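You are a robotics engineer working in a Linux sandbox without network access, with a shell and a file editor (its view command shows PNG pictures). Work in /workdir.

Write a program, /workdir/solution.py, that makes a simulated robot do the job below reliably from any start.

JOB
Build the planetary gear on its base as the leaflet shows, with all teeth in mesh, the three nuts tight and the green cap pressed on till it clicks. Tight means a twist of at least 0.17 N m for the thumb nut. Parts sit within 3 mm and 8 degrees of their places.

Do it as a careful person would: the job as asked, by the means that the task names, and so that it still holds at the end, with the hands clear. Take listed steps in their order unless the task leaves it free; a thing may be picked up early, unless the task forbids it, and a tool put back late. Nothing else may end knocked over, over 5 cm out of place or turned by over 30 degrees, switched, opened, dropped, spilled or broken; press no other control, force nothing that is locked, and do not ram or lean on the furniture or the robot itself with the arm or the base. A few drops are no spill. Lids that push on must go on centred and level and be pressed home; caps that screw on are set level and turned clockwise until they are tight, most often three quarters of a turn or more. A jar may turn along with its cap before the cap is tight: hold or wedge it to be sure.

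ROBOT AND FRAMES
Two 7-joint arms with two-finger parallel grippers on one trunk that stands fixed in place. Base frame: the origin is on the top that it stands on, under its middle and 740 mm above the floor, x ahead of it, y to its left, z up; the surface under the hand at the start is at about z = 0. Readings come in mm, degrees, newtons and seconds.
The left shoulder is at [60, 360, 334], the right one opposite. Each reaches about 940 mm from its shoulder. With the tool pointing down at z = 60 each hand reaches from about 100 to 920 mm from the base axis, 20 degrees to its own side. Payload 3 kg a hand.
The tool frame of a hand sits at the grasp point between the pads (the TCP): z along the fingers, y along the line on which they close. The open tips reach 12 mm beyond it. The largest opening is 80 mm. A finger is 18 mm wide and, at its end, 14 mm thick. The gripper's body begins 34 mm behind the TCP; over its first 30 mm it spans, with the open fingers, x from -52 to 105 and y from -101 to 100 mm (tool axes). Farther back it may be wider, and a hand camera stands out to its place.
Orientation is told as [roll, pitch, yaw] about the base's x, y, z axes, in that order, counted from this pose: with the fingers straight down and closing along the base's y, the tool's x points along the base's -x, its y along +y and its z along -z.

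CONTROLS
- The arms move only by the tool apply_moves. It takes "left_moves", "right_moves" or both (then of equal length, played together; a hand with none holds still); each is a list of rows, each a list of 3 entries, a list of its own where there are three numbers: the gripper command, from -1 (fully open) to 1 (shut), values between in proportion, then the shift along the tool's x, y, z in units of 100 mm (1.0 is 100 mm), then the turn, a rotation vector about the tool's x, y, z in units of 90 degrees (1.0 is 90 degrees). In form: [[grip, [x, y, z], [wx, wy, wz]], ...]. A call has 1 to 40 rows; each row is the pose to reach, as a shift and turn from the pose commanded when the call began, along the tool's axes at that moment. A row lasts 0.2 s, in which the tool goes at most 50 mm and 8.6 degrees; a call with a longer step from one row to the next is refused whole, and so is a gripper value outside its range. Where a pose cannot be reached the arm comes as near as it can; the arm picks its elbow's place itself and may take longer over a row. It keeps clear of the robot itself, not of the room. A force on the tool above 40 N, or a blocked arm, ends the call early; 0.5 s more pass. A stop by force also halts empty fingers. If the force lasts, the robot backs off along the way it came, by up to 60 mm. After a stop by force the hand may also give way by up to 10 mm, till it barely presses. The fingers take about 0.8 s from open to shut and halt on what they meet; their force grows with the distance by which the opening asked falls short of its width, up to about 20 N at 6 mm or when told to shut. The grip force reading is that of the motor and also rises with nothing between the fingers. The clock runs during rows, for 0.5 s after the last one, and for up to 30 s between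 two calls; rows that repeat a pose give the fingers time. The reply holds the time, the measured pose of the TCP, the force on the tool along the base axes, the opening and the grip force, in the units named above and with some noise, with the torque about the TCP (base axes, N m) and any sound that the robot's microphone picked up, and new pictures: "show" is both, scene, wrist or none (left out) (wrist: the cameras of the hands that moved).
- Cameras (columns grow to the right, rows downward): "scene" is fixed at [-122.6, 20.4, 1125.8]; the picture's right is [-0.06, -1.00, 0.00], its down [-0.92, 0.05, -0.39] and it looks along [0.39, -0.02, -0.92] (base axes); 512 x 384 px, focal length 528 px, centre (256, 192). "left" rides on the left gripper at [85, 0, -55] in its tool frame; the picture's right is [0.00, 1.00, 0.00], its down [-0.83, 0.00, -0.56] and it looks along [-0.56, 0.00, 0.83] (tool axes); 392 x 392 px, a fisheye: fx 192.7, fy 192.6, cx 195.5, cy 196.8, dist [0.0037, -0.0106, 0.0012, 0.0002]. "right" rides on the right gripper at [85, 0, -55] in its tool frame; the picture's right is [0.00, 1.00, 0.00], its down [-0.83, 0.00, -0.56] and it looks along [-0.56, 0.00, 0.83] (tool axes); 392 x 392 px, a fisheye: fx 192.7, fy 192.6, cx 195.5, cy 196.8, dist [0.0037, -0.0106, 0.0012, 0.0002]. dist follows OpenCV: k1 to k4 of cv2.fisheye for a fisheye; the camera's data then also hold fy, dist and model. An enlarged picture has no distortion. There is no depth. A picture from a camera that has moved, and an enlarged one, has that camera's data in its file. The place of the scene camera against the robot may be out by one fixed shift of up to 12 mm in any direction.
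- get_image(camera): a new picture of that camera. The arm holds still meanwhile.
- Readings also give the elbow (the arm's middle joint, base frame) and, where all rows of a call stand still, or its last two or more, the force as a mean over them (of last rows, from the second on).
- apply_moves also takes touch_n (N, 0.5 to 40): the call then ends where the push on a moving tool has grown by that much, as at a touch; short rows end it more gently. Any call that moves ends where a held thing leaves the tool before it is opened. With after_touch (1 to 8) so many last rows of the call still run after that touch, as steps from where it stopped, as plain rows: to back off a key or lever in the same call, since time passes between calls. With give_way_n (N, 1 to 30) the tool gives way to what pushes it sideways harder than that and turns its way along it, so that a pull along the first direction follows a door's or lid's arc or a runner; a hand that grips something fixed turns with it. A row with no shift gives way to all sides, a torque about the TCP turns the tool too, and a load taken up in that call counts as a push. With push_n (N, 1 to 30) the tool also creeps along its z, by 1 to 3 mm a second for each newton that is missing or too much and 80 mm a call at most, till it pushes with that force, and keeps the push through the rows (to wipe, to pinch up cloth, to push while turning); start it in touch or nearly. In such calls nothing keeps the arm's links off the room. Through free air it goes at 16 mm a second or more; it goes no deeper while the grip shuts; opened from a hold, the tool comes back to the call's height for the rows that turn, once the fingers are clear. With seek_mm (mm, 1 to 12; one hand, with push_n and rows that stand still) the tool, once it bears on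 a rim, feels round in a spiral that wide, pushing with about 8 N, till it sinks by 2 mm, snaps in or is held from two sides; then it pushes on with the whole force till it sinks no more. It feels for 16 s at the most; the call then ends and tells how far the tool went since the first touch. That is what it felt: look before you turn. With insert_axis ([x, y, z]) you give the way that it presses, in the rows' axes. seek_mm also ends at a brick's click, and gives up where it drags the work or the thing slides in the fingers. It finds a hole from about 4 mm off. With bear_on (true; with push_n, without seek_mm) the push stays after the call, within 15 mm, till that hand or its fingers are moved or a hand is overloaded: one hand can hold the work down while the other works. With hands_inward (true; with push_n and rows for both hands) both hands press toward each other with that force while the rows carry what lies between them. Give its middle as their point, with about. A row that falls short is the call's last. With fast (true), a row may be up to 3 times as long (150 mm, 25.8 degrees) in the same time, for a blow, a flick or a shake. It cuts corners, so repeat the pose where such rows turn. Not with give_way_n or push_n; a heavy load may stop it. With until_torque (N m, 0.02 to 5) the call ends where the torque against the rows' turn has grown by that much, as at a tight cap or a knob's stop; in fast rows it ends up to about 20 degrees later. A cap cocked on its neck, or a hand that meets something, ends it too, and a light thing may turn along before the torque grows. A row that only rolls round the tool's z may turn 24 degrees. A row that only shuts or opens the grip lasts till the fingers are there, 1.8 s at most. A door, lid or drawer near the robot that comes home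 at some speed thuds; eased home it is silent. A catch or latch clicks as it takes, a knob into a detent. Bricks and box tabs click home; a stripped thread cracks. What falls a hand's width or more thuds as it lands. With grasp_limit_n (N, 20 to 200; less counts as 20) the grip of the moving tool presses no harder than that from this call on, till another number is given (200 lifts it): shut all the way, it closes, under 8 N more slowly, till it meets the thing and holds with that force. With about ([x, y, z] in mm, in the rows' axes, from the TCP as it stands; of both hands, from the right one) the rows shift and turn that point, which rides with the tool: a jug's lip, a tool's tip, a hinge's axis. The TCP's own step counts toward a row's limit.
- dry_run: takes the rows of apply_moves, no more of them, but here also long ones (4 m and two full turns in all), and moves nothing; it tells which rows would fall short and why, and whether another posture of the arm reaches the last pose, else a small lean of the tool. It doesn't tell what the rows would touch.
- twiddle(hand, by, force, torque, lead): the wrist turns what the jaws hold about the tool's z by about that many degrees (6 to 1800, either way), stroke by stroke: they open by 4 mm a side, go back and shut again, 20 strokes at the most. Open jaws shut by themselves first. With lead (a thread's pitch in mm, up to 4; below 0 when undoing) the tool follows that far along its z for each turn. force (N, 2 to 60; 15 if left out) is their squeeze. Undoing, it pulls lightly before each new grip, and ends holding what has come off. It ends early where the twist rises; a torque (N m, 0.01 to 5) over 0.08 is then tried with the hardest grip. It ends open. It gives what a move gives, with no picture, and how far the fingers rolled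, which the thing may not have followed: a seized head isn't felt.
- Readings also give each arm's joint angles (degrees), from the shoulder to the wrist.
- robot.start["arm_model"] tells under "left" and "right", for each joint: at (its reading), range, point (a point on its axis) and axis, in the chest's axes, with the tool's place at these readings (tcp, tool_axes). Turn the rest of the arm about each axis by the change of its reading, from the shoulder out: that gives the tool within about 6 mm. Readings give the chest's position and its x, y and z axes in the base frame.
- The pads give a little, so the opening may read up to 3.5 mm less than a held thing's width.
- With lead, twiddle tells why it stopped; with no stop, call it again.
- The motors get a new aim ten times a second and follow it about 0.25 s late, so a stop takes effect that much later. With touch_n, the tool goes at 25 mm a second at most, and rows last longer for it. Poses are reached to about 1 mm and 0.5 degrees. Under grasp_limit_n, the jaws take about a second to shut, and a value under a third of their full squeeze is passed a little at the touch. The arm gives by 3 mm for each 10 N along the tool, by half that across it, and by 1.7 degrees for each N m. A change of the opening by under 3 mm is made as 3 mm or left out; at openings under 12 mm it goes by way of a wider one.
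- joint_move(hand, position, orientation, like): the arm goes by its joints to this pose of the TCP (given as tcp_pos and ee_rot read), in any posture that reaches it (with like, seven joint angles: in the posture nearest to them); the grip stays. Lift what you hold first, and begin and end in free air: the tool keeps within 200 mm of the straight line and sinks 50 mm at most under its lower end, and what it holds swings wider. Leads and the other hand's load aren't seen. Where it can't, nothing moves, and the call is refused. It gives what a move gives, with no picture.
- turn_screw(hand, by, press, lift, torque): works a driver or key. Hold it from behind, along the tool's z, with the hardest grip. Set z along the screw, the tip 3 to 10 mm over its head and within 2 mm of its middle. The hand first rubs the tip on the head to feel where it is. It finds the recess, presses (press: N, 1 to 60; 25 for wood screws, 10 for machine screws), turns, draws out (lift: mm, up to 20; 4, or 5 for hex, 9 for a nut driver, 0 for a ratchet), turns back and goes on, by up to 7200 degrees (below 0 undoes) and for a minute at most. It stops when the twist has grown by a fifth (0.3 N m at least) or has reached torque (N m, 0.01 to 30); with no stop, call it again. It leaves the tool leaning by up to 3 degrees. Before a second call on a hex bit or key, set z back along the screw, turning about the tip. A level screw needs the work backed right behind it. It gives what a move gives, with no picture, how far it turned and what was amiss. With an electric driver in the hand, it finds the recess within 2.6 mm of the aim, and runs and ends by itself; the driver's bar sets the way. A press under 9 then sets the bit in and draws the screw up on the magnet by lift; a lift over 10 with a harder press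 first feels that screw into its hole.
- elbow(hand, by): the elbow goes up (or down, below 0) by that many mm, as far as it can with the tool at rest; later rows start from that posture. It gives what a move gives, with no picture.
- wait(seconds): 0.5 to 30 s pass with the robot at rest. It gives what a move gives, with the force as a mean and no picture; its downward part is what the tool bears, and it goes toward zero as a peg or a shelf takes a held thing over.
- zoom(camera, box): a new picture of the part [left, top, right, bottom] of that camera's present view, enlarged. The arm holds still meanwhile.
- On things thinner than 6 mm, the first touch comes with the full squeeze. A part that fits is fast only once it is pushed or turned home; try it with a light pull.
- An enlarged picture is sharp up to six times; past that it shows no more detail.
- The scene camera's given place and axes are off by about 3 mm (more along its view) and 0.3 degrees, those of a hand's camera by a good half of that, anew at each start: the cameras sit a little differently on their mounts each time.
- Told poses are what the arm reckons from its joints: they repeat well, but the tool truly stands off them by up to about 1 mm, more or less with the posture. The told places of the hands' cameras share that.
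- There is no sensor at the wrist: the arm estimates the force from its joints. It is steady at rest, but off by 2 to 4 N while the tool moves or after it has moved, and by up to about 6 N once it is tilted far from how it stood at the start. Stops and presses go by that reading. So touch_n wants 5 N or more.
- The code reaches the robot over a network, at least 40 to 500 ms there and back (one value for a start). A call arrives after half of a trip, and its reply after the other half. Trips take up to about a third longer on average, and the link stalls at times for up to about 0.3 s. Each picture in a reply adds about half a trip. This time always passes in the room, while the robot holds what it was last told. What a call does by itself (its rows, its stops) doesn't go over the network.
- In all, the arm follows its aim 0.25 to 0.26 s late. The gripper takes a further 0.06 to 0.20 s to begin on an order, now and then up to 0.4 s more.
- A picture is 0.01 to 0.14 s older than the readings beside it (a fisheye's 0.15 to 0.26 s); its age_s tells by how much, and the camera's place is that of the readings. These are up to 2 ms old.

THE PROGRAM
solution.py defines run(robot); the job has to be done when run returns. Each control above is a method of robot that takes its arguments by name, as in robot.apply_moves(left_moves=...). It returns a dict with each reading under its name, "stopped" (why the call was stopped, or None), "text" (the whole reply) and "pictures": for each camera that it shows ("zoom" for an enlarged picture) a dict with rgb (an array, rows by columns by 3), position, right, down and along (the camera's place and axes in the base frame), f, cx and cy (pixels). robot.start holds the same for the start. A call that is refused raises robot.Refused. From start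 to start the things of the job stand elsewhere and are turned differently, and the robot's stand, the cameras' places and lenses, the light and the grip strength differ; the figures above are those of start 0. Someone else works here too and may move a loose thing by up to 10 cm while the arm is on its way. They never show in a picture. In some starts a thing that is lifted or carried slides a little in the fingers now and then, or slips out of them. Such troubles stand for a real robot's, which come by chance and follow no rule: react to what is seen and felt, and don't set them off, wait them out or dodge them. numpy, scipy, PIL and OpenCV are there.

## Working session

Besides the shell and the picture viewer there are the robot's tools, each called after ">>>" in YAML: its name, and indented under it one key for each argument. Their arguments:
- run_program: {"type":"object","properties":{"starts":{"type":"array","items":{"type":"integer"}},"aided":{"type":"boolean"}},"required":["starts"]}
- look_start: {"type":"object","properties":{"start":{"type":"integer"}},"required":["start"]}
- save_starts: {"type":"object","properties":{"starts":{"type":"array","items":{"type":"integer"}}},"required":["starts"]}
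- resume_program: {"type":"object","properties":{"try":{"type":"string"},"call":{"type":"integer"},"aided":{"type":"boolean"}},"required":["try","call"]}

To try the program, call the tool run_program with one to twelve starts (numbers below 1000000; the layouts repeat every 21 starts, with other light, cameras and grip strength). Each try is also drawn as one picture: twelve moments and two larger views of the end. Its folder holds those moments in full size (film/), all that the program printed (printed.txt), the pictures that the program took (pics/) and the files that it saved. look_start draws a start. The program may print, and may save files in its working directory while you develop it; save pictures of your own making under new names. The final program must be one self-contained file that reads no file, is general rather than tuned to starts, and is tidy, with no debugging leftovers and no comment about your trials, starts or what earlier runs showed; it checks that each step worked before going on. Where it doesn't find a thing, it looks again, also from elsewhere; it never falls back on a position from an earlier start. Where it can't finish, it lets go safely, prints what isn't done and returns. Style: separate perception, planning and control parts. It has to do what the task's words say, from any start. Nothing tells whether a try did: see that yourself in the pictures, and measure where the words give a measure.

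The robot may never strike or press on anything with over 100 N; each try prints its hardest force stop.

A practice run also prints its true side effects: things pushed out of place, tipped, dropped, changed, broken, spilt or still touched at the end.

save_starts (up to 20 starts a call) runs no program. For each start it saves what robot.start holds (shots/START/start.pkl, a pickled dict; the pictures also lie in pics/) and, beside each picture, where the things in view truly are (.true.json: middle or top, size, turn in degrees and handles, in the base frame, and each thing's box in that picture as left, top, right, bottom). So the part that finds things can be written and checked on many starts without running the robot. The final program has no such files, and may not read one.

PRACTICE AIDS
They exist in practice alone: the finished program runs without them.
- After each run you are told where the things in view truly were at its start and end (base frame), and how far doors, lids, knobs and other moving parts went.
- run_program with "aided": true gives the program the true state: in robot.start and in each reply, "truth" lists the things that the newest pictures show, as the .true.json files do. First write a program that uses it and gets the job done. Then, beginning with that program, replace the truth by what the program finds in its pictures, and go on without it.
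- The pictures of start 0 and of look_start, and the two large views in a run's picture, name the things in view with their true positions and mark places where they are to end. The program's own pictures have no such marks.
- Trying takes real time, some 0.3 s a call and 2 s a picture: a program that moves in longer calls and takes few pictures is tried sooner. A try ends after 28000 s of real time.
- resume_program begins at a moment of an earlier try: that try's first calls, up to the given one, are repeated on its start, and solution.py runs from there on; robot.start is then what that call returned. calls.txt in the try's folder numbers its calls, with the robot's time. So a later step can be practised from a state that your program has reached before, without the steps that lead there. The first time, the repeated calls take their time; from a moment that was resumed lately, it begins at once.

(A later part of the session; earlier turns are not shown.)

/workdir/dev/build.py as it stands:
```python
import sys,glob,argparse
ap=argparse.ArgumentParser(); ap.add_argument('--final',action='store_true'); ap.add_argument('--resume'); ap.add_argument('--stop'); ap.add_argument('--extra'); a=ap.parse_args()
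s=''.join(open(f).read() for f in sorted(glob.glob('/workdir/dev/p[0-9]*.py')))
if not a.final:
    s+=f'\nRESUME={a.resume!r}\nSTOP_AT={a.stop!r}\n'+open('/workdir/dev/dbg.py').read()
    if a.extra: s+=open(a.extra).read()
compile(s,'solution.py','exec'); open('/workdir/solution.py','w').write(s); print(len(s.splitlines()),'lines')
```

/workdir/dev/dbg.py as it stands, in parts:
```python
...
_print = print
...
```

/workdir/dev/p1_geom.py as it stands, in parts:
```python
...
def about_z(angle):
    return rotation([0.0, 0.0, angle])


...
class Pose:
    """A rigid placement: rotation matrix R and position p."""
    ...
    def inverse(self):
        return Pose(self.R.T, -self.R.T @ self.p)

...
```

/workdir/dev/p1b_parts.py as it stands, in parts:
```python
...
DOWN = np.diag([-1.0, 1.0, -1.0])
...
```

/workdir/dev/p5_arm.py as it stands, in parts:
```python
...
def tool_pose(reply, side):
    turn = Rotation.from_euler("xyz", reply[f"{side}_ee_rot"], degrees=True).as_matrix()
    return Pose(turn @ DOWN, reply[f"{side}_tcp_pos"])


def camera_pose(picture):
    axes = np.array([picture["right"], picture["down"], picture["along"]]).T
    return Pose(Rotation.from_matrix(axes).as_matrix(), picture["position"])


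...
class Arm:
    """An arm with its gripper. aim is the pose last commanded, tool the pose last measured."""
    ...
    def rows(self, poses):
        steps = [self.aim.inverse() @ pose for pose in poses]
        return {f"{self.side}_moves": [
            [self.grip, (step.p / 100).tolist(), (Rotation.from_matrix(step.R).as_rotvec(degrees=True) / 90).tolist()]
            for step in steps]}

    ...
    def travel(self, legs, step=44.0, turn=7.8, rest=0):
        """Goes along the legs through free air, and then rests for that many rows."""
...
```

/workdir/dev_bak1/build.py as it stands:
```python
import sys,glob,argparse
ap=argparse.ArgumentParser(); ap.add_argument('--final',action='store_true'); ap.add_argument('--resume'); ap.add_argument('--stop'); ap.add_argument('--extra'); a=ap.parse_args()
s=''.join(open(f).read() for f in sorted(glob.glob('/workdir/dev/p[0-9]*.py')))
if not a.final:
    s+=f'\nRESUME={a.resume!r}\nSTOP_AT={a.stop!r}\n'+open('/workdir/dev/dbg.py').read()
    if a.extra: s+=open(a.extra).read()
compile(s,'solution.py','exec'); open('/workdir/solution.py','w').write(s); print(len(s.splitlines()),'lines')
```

View /workdir/pics/m2.png

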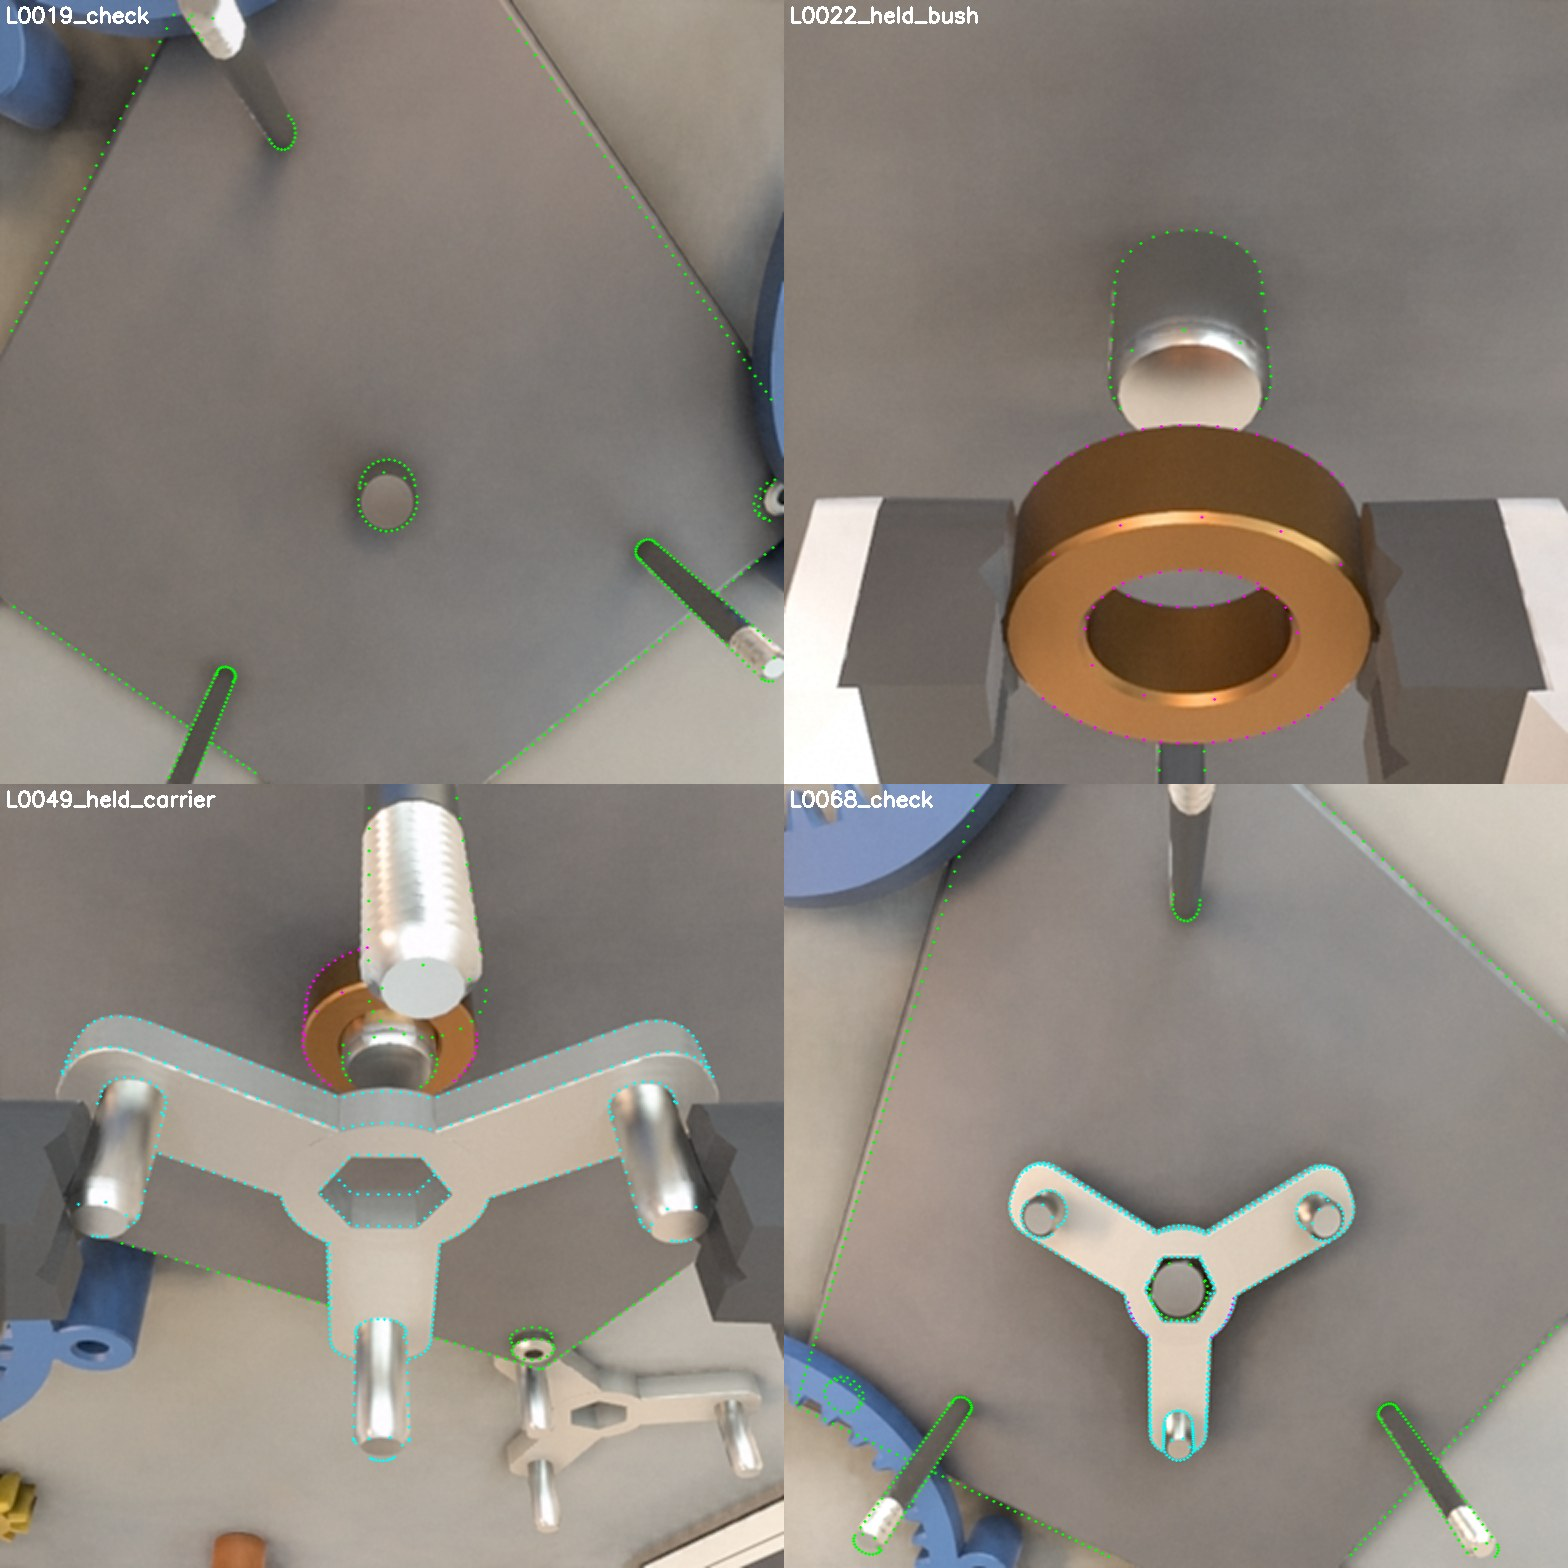

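```bash
cd /workdir; grep -A30 "^goto" runs/007_start0/printed.txt | head -40; cat > /tmp/x1.py <<'E'
def run(robot):
    arm = Arm(robot, 'left')
    def rep(tag, r):
        t = tool_pose(r, 'left') if 'left_tcp_pos' in r else None
        s = f"{tag} {r.get('time')} " + (f"{r['left_tcp_pos']} {r['left_ee_rot']} {r['left_joint angles']}" if t else str(list(r)))
        for k, p in r['pictures'].items():
            c = camera_pose(p); u = c @ arm.camera.told.inverse(); s += f" cam {p['position']} tool {u.p} {Rotation.from_matrix(u.R @ DOWN).as_euler('xyz', degrees=True)} age {p.get('age_s')}"
        _print(s)
    _print(arm.camera.told.p)
    for k in range(3): rep('wait', robot.wait(seconds=.5))
    rep('pic', robot.get_image(camera='left'))
    for goal in (Pose(about_z(60) @ DOWN, [400, 200, 200]), Pose(about_z(-60) @ DOWN, [320, 0, 160]), Pose(about_z(-60) @ DOWN, [320, 0, 150])):
        arm.travel([[goal]], rest=1); rep('move', arm.reply)
        rep('pic', robot.zoom(camera='left', box=[100, 100, 200, 200]))
        for k in range(4): rep('wait', robot.wait(seconds=.5))
        rep('pic', robot.get_image(camera='left'))
        rep('show', robot.apply_moves(**arm.rows([arm.aim]), show='wrist'))
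E
cd dev; python3 build.py --extra /tmp/x1.py
```

```text
goto [ 0.5 -0.6  0. ] [0.1, -0.1, -0.1]
 wait [ 0.6 -0.6 -0.2] [0.1, 0.1, -0.1]
  fix [-0.5  0.6 -0.2] [0.1, 0.1, -0.1] 14.3
  fix [-0.5  0.6 -0.2] [0.1, 0.1, -0.1] 15.1
  fix [ 0.6 -0.4  0.9] [-0.3, -0.3, 0.3] 15.9
goto [-0.4  0.1  0. ] [-0.3, -0.2, 0.3]
 wait [-0.2 -0.1 -0.4] [-0.3, -0.3, 0.3]
  fix [-0.1 -0.1 -0.3] [0.1, 0.1, 0.0] 18.9
  fix [-0.2  0.   0.8] [0.1, 0.0, -0.1] 19.7
  fix [-0.1 -0.1 -0.1] [0.1, 0.0, 0.0] 20.5
goto [-0.5  0.3 -0.2] [0.2, 0.0, 0.0]
 wait [-0.5  0.5 -0.3] [0.1, 0.0, 0.0]
  fix [ 0.9 -0.6 -0.3] [-0.4, 0.1, -0.1] 23.2
  fix [-0.2  0.3  0.6] [0.1, 0.0, 0.0] 24.0
  fix [-0.4  0.4 -0.4] [0.1, 0.0, -0.1] 24.8
goto [-0.5  0.  -0.6] [0.1, 0.0, -0.1]
 wait [-0.3  0.2 -0.5] [0.1, 0.0, -0.1]
  fix [-0.1  0.1  0.6] [0.1, 0.0, 0.4] 27.5
  fix [ 0.9  0.3 -0.4] [0.1, 0.0, -0.1] 28.3
  fix [-0.5 -0.2  0. ] [-0.3, -0.3, 0.0] 29.2
stopped in row 7 (right hand): the force on the tool changed by as much as was asked; the commanded pose now lies on the row's line, as far along as the tool got [ 380.  -219.9   12.5] [0.1, -1.5, 1.6] 32.6 0.0
[ 379.9 -219.9   12.5] [0.3, -1.2, 1.3] 33.5
[ 380.  -219.9   13. ] [ 379.9 -219.9   12.5] [0.1, -1.1, 1.2] 34.3
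[ 380.  -219.9   13.5] [ 379.8 -219.8   13.6] [0.5, -1.9, 0.3] 35.1
[ 380.  -219.9   14. ] [ 379.8 -219.8   13.5] [0.5, -1.9, 0.3] 35.9
[ 380.  -219.9   14.5] [ 380.1 -220.1   14.4] [0.4, -1.7, -0.3] 36.7
[ 380.  -219.9   15. ] [ 380.  -220.1   14.3] [0.4, -1.7, -0.3] 37.5
[ 380.  -219.9   15.5] [ 380.  -219.9   15.2] [0.6, -1.5, -0.4] 38.3
-0.5 60.3 40.7
0 40.3 41.9
0.5 20.3 42.9
0.6 16.2 43.9
-1 80.0 45.2
1695 lines
```

>>> run_program:
  starts: [0]

```text
start 0: the program ran to its end; ended at 29 s after 28 calls; force stops 0; side effects: none; picture: runs/010_start0/film.png
truly, at the start (base frame, mm): bronze bush middle [520.0, 245.0, 5.0], turned -76.0 degrees; planet carrier middle [364.0, 198.0, 11.0], turned -100.0 degrees; ring gear middle [167.0, 72.0, 13.0], turned -74.0 degrees; planet gear middle [198.0, 263.0, 9.0], turned -69.0 degrees; planet gear middle [266.0, 252.0, 9.0], turned -71.0 degrees; planet gear middle [219.0, 375.0, 9.0], turned -57.0 degrees; sun gear middle [439.0, 293.0, 12.0], turned -75.0 degrees; planet carrier middle [424.0, -122.0, 11.0], turned -111.0 degrees; ring gear middle [224.0, -143.0, 13.0], turned -72.0 degrees; planet gear middle [208.0, -276.0, 9.0], turned -103.0 degrees; planet gear middle [295.0, -282.0, 9.0], turned -87.0 degrees; planet gear middle [176.0, -376.0, 9.0], turned -89.0 degrees; sun gear middle [456.0, -478.0, 12.0], turned -72.0 degrees; top bridge middle [450.0, -344.0, 8.0], turned -89.0 degrees; white handwheel middle [466.0, 369.0, 14.0], turned -68.0 degrees; thumb nut middle [426.0, 85.0, 7.0], turned -125.0 degrees
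truly, at the end (base frame, mm): bronze bush middle [520.0, 245.0, 5.0], turned -76.0 degrees; planet carrier middle [364.0, 198.0, 11.0], turned -100.0 degrees; ring gear middle [167.0, 72.0, 13.0], turned -74.0 degrees; planet gear middle [198.0, 263.0, 9.0], turned -69.0 degrees; planet gear middle [266.0, 252.0, 9.0], turned -71.0 degrees; planet gear middle [219.0, 375.0, 9.0], turned -57.0 degrees; sun gear middle [439.0, 293.0, 12.0], turned -75.0 degrees; planet carrier middle [424.0, -122.0, 11.0], turned -111.0 degrees; ring gear middle [224.0, -143.0, 13.0], turned -72.0 degrees; planet gear middle [208.0, -276.0, 9.0], turned -103.0 degrees; planet gear middle [295.0, -282.0, 9.0], turned -87.0 degrees; planet gear middle [176.0, -376.0, 9.0], turned -89.0 degrees; sun gear middle [456.0, -478.0, 12.0], turned -72.0 degrees; top bridge middle [450.0, -344.0, 8.0], turned -89.0 degrees; white handwheel middle [466.0, 369.0, 14.0], turned -68.0 degrees; thumb nut middle [426.0, 85.0, 7.0], turned -125.0 degrees
12.1, 38.3, 76.4]
wait 8.6 [399.5, 199.9, 200.1] [-0.1, 0.0, 60.0] [2.7, -18.4, 24.5, 159.0, 12.1, 38.3, 76.4]
wait 9.7 [399.5, 199.9, 200.1] [-0.1, 0.0, 60.0] [2.7, -18.4, 24.5, 159.0, 12.1, 38.3, 76.4]
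wait 10.8 [399.5, 199.9, 200.1] [-0.1, 0.0, 60.0] [2.7, -18.4, 24.5, 159.0, 12.1, 38.3, 76.4]
pic None ['stopped', 'text', 'taken', 'pictures'] cam [357.5 125.8 255. ] tool [399.72 198.93 199.91] [-0.07  0.06 59.98] age 0.195
show 11.8 [399.5, 199.9, 200.1] [-0.1, 0.0, 60.0] [2.7, -18.4, 24.5, 159.0, 12.1, 38.3, 76.4] cam [357.5 125.8 255. ] tool [399.72 198.93 199.91] [-0.07  0.06 59.98] age 0.191
move 16.2 [320.1, -0.1, 159.8] [0.0, 0.1, -59.9] [24.9, 0.3, 29.3, 147.9, -0.4, 31.9, -5.5]
pic None ['stopped', 'text', '3.25 times; it has an f, cx and cy of its own', 'pictures'] cam [278.2  72.8 214.9] tool [320.7   -0.13 159.76] [  0.06   0.1  -59.88] age 0.211
wait 17.5 [320.2, -0.0, 159.9] [0.0, 0.1, -59.9] [24.9, 0.3, 29.3, 147.9, -0.3, 31.9, -5.5]
wait 18.6 [320.2, -0.0, 159.9] [0.0, 0.1, -59.9] [24.9, 0.3, 29.3, 147.9, -0.3, 31.9, -5.5]
wait 19.7 [320.1, -0.0, 159.9] [0.0, 0.1, -59.9] [24.9, 0.3, 29.3, 147.9, -0.3, 31.9, -5.5]
wait 20.8 [320.2, -0.0, 159.9] [0.0, 0.1, -59.9] [24.9, 0.3, 29.3, 147.9, -0.3, 31.9, -5.5]
pic None ['stopped', 'text', 'taken', 'pictures'] cam [278.1  72.9 214.9] tool [320.64  -0.02 159.78] [  0.07   0.08 -59.85] age 0.187
show 21.7 [320.2, -0.0, 159.9] [0.0, 0.1, -59.9] [24.9, 0.3, 29.3, 147.9, -0.3, 31.9, -5.5] cam [278.1  72.9 214.9] tool [320.64  -0.02 159.78] [  0.07   0.08 -59.85] age 0.207
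move 23.2 [320.1, -0.4, 150.1] [0.0, 0.1, -59.9] [24.8, 2.0, 29.1, 148.0, -2.0, 30.3, -4.3]
pic None ['stopped', 'text', '3.25 times; it has an f, cx and cy of its own', 'pictures'] cam [278.2  72.8 205.3] tool [320.71  -0.13 150.17] [  0.07   0.09 -59.87] age 0.211
wait 24.5 [320.1, -0.4, 150.2] [0.0, 0.1, -59.9] [24.8, 2.0, 29.1, 148.0, -2.0, 30.4, -4.3]
wait 25.6 [320.1, -0.4, 150.2] [0.0, 0.1, -59.9] [24.8, 2.0, 29.1, 148.0, -2.0, 30.4, -4.3]
wait 26.7 [320.1, -0.4, 150.2] [0.0, 0.1, -59.9] [24.8, 2.0, 29.1, 148.0, -2.0, 30.4, -4.3]
wait 27.8 [320.1, -0.4, 150.2] [0.0, 0.1, -59.9] [24.8, 2.0, 29.1, 148.0, -2.0, 30.4, -4.3]
pic None ['stopped', 'text', 'taken', 'pictures'] cam [278.2  72.8 205.3] tool [320.72  -0.13 150.18] [  0.07   0.08 -59.87] age 0.184
show 28.7 [320.1, -0.4, 150.2] [0.0, 0.1, -59.9] [24.8, 2.0, 29.1, 148.0, -2.0, 30.4, -4.3] cam [278.2  72.8 205.3] tool [320.72  -0.13 150.18] [  0.07   0.08 -59.87] age 0.183
```

```bash
cd /workdir/dev; wc -l p*.py dbg.py build.py; cat p0_head.py p1_geom.py
```

```text
   16 p0_head.py
  238 p1_geom.py
  102 p1b_parts.py
  206 p2_view.py
  208 p3_find.py
  278 p4_plan.py
  150 p5_arm.py
  333 p6_job.py
  144 dbg.py
    7 build.py
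 1682 total
"""Builds the two-stage planetary gear of the leaflet with two arms.

Parts: geometry (models of the parts and of the hand), perception (finding the
parts and fitting their models to the hand cameras' pictures), planning (where
each part belongs, how to hold it), control (moving the arms), and the job.
Lengths are in mm, angles in degrees, forces in N.
"""
import copy
import itertools
import math
from functools import cached_property

import cv2
import numpy as np
from scipy.spatial.transform import Rotation


# =============================================================================
# Geometry
# =============================================================================

UPRIGHT = np.array([0.0, 0.0, 1.0])


def rotation(vector):
    return Rotation.from_rotvec(vector, degrees=True).as_matrix()


def about_z(angle):
    return rotation([0.0, 0.0, angle])


def polar(radius, angle):
    return radius * np.array([math.cos(math.radians(angle)), math.sin(math.radians(angle)), 0.0])


def bearing(vector):
    return math.degrees(math.atan2(vector[1], vector[0]))


def wrap(angle, period=360.0):
    return (angle + period / 2) % period - period / 2


def norm(vector):
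    return float(np.linalg.norm(vector))


class Pose:
    """A rigid placement: rotation matrix R and position p."""

    def __init__(self, R, p):
        self.R, self.p = np.array(R, float), np.array(p, float)

    @staticmethod
    def upright(p, yaw=0.0):
        return Pose(about_z(yaw), p)

    def __matmul__(self, other):
        return Pose(self.R @ other.R, self.R @ other.p + self.p)

    def inverse(self):
        return Pose(self.R.T, -self.R.T @ self.p)

    def apply(self, points):
        return np.asarray(points, float) @ self.R.T + self.p

    def toward(self, other, share):
        """The pose that share of the way to the other."""
        turn = Rotation.from_matrix(other.R @ self.R.T).as_rotvec(degrees=True)
        return Pose(rotation(turn * share) @ self.R, self.p + (other.p - self.p) * share)

    def apart(self, other):
        """Distance and angle to the other pose."""
        return norm(other.p - self.p), math.degrees(Rotation.from_matrix(other.R @ self.R.T).magnitude())

    def shifted(self, shift):
        return Pose(self.R, self.p + shift)

    def raised(self, height):
        return self.shifted([0.0, 0.0, height])

    def turned(self, angle, centre=None):
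        """Turned about the vertical through centre (default: its own position)."""
        centre = self.p if centre is None else centre
        return Pose(about_z(angle) @ self.R, centre + about_z(angle) @ (self.p - centre))

    @property
    def yaw(self):
        return math.degrees(math.atan2(self.R[1, 0] - self.R[0, 1], self.R[0, 0] + self.R[1, 1]))

    @property
    def tilt(self):
        return math.degrees(math.acos(np.clip(self.R[2, 2], -1, 1)))


def circle(radius, centre=(0.0, 0.0), count=None):
    count = count or 4 * max(6, round(radius * 1.1))
    angles = np.arange(count) * 2 * np.pi / count
    return np.stack([np.cos(angles), np.sin(angles)], 1) * radius + np.asarray(centre)[:2]


def repeated(points, count):
    """The points, then their copies turned about the origin."""
    return np.vstack([np.asarray(points, float) @ about_z(360 * k / count)[:2, :2].T for k in range(count)])


def hexagon(across_flats):
    return repeated([[across_flats / 2, across_flats / math.sqrt(12)]], 6)


def rectangle(x0, x1, y0, y1):
    return np.array([[x0, y0], [x1, y0], [x1, y1], [x0, y1]], float)


def toothed(flank, count):
    """Gear outline with a tooth on the x axis; flank lists (radius, half width) from root to tip."""
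    return repeated([(r, -w) for r, w in flank] + [(r, w) for r, w in flank[::-1]], count)


class Prism:
    """Upright prism from z0 to z1 with bevelled rims; the outline and the holes run counter-clockwise."""

    CELL = 0.2

    def __init__(self, outline, z0, z1, holes=(), bevel=0.0, seen=True):
        self.loops = [outline] + [hole[::-1] for hole in holes]
        self.z0, self.z1, self.bevel, self.seen = z0, z1, bevel, seen
        self.corner = outline.min(0) - 2 * self.CELL
        self.mask = np.zeros(np.ceil(np.ptp(outline, axis=0) / self.CELL).astype(int)[::-1] + 5, np.uint8)
        cv2.fillPoly(self.mask, [np.round((loop - self.corner) / self.CELL * 16).astype(np.int32)
                                 for loop in self.loops], 1, shift=4)
        self.middle = (outline.min(0) + outline.max(0)) / 2
        self.reach = np.linalg.norm(outline - self.middle, axis=1).max()

    def covers(self, xy):
        cell = np.round((xy - self.corner) / self.CELL).astype(int)
        rows, columns = self.mask.shape
        return self.mask[np.clip(cell[..., 1], 0, rows - 1), np.clip(cell[..., 0], 0, columns - 1)] > 0

    def contains(self, points):
        return self.covers(points[:, :2]) & (points[:, 2] > self.z0) & (points[:, 2] < self.z1)

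    def hides(self, points, eye):
        """Which of the points this prism hides from the eye."""
        rays = eye - points
        rise = np.where(np.abs(rays[:, 2]) < 1e-6, 1e-6, rays[:, 2])
        ends = np.sort(np.clip((np.array([[self.z0], [self.z1]]) - points[:, 2]) / rise, 0, 1), axis=0)
        first, last = (points[:, :2] + rays[:, :2] * end[:, None] for end in ends)
        lengths = np.linalg.norm(last - first, axis=1)
        near = (ends[1] > ends[0]) & (np.linalg.norm((first + last) / 2 - self.middle, axis=1)
                                      < self.reach + lengths / 2)
        hidden = np.zeros(len(points), bool)
        if near.any():
            steps = np.linspace(0, 1, int(np.clip(lengths[near].max() / 0.8, 3, 60)))[:, None, None]
            hidden[near] = self.covers(first[near] + (last - first)[near] * steps).any(0)
        return hidden


class Shape:
    """A solid made of prisms, with sample points along its edges."""

    GAP = 0.45

    def __init__(self, prisms, spacing=1.5):
        self.prisms, self.spacing = prisms, spacing
        rims = [self._rim(prism, loop, top) for prism in prisms if prism.seen
                for loop in prism.loops for top in (True, False)]
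        self.rims = np.concatenate(rims, axis=1) if rims else np.zeros((5, 0, 3))
        self.radius = max(np.linalg.norm(prism.loops[0], axis=1).max() for prism in prisms)
        self.height = max(prism.z1 for prism in prisms)

    def contains(self, points):
        return np.any([prism.contains(points) for prism in self.prisms], axis=0)

    def covers(self, xy):
        return np.any([prism.covers(xy) for prism in self.prisms], axis=0)

    @cached_property
    def surface(self):
        """Points on the solid's tops and sides, for keeping the hand off it."""
        points = []
        for prism in self.prisms:
            step = min(max(4.0, prism.reach / 12), 12.0)
            span = np.arange(-prism.reach, prism.reach, step)
            top = np.stack(np.meshgrid(span, span), -1).reshape(-1, 2) + prism.middle
            rim = np.vstack([np.linspace(a, b, math.ceil(norm(b - a) / step), endpoint=False)
                             for loop in prism.loops for a, b in zip(loop, np.roll(loop, -1, axis=0))])
            layers = [(top[prism.covers(top)], prism.z1)] + [(rim, z) for z in np.arange(prism.z1, prism.z0, -15)]
            points += [np.c_[xy, np.full(len(xy), z)] for xy, z in layers]
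        return np.vstack(points)

    def _rim(self, prism, loop, top):
        """Along one level edge: points, tangents, probes (points just outside), and the bevel's
        depth along the normals of the wall and of the flat."""
        sides = np.roll(loop, -1, axis=0) - loop
        lengths = np.linalg.norm(sides, axis=1)
        counts = np.maximum(np.round(lengths / self.spacing), 1).astype(int)
        side = np.repeat(np.arange(len(loop)), counts)
        along = np.concatenate([(np.arange(n) + 0.5) / n for n in counts])[:, None]
        points = np.c_[loop[side] + sides[side] * along, np.full(len(side), prism.z1 if top else prism.z0)]
        tangents = np.c_[sides[side] / lengths[side, None], np.zeros(len(side))]
        wall, flat = np.cross(tangents, UPRIGHT), np.tile(UPRIGHT if top else -UPRIGHT, (len(side), 1))
        beside, across, beyond = (self.contains(points + self.GAP * step) for step in (wall - flat, wall + flat, flat - wall))
        real = ~beside & (across == beyond) & ~(across & top)
        bevel = prism.bevel * ~across[:, None]
        return np.array([points, tangents, points + self.GAP * (wall + UPRIGHT), bevel * wall, bevel * flat])[:, real]

    def _rims_from(self, eye):
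        """A bevelled rim shows as the bevel's outer edge; where it faces the eye it is vague, and counts less."""
        points, tangents, probes, wall, flat = self.rims
        sees_wall, sees_flat, sees_bevel = (((eye - points) * normal).sum(1) > 0 for normal in (wall, flat, wall + flat))
        vague = sees_wall & sees_flat
        share = np.where(vague, 0.5, sees_flat == sees_bevel)[:, None]
        rims = np.array([points - share * flat - (1 - share) * wall, tangents, probes])
        return rims[:, ~vague | (np.arange(len(vague)) % 4 == 0)]

    def edges(self, eye):
        """The rims, and the upright edges that are outlines as seen from the eye."""
        found = [self._rims_from(eye)]
        for prism in self.prisms:
            for loop in prism.loops if prism.seen and prism.z1 - prism.z0 > 2 * self.spacing else ():
                sides = np.roll(loop, -1, axis=0) - loop
                normals = sides[:, ::-1] * [1, -1] / np.linalg.norm(sides, axis=1)[:, None]
                facing = ((eye[:2] - loop) * normals).sum(1) > 0
                before = np.roll(normals, 1, axis=0)
                turning = (facing != np.roll(facing, 1)) & ((before * sides).sum(1) < 0)
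                outward = (normals + before)[turning]
                outward *= self.GAP / np.linalg.norm(outward, axis=1)[:, None]
                heights = np.arange(prism.z0 + self.spacing, prism.z1 - self.spacing / 2, self.spacing)
                points = np.c_[np.tile(loop[turning], (len(heights), 1)), np.repeat(heights, turning.sum())]
                probes = points + np.c_[np.tile(outward, (len(heights), 1)), np.zeros(len(points))]
                upright = np.array([points, np.tile([0.0, 0.0, 1.0], (len(points), 1)), probes])
                found.append(upright[:, ~self.contains(probes)])
        return np.concatenate(found, axis=1)


class Body:
    """A shape at a pose."""

    def __init__(self, shape, pose):
        self.shape, self.pose = shape, pose

    def hides(self, points, eye):
        inverse = self.pose.inverse()
        points, eye = inverse.apply(points), inverse.apply(eye)
        hidden = np.zeros(len(points), bool)
        for prism in self.shape.prisms:
            hidden |= prism.hides(points, eye)
        return hidden

    @property
    def surface(self):
        return self.pose.apply(self.shape.surface)
```

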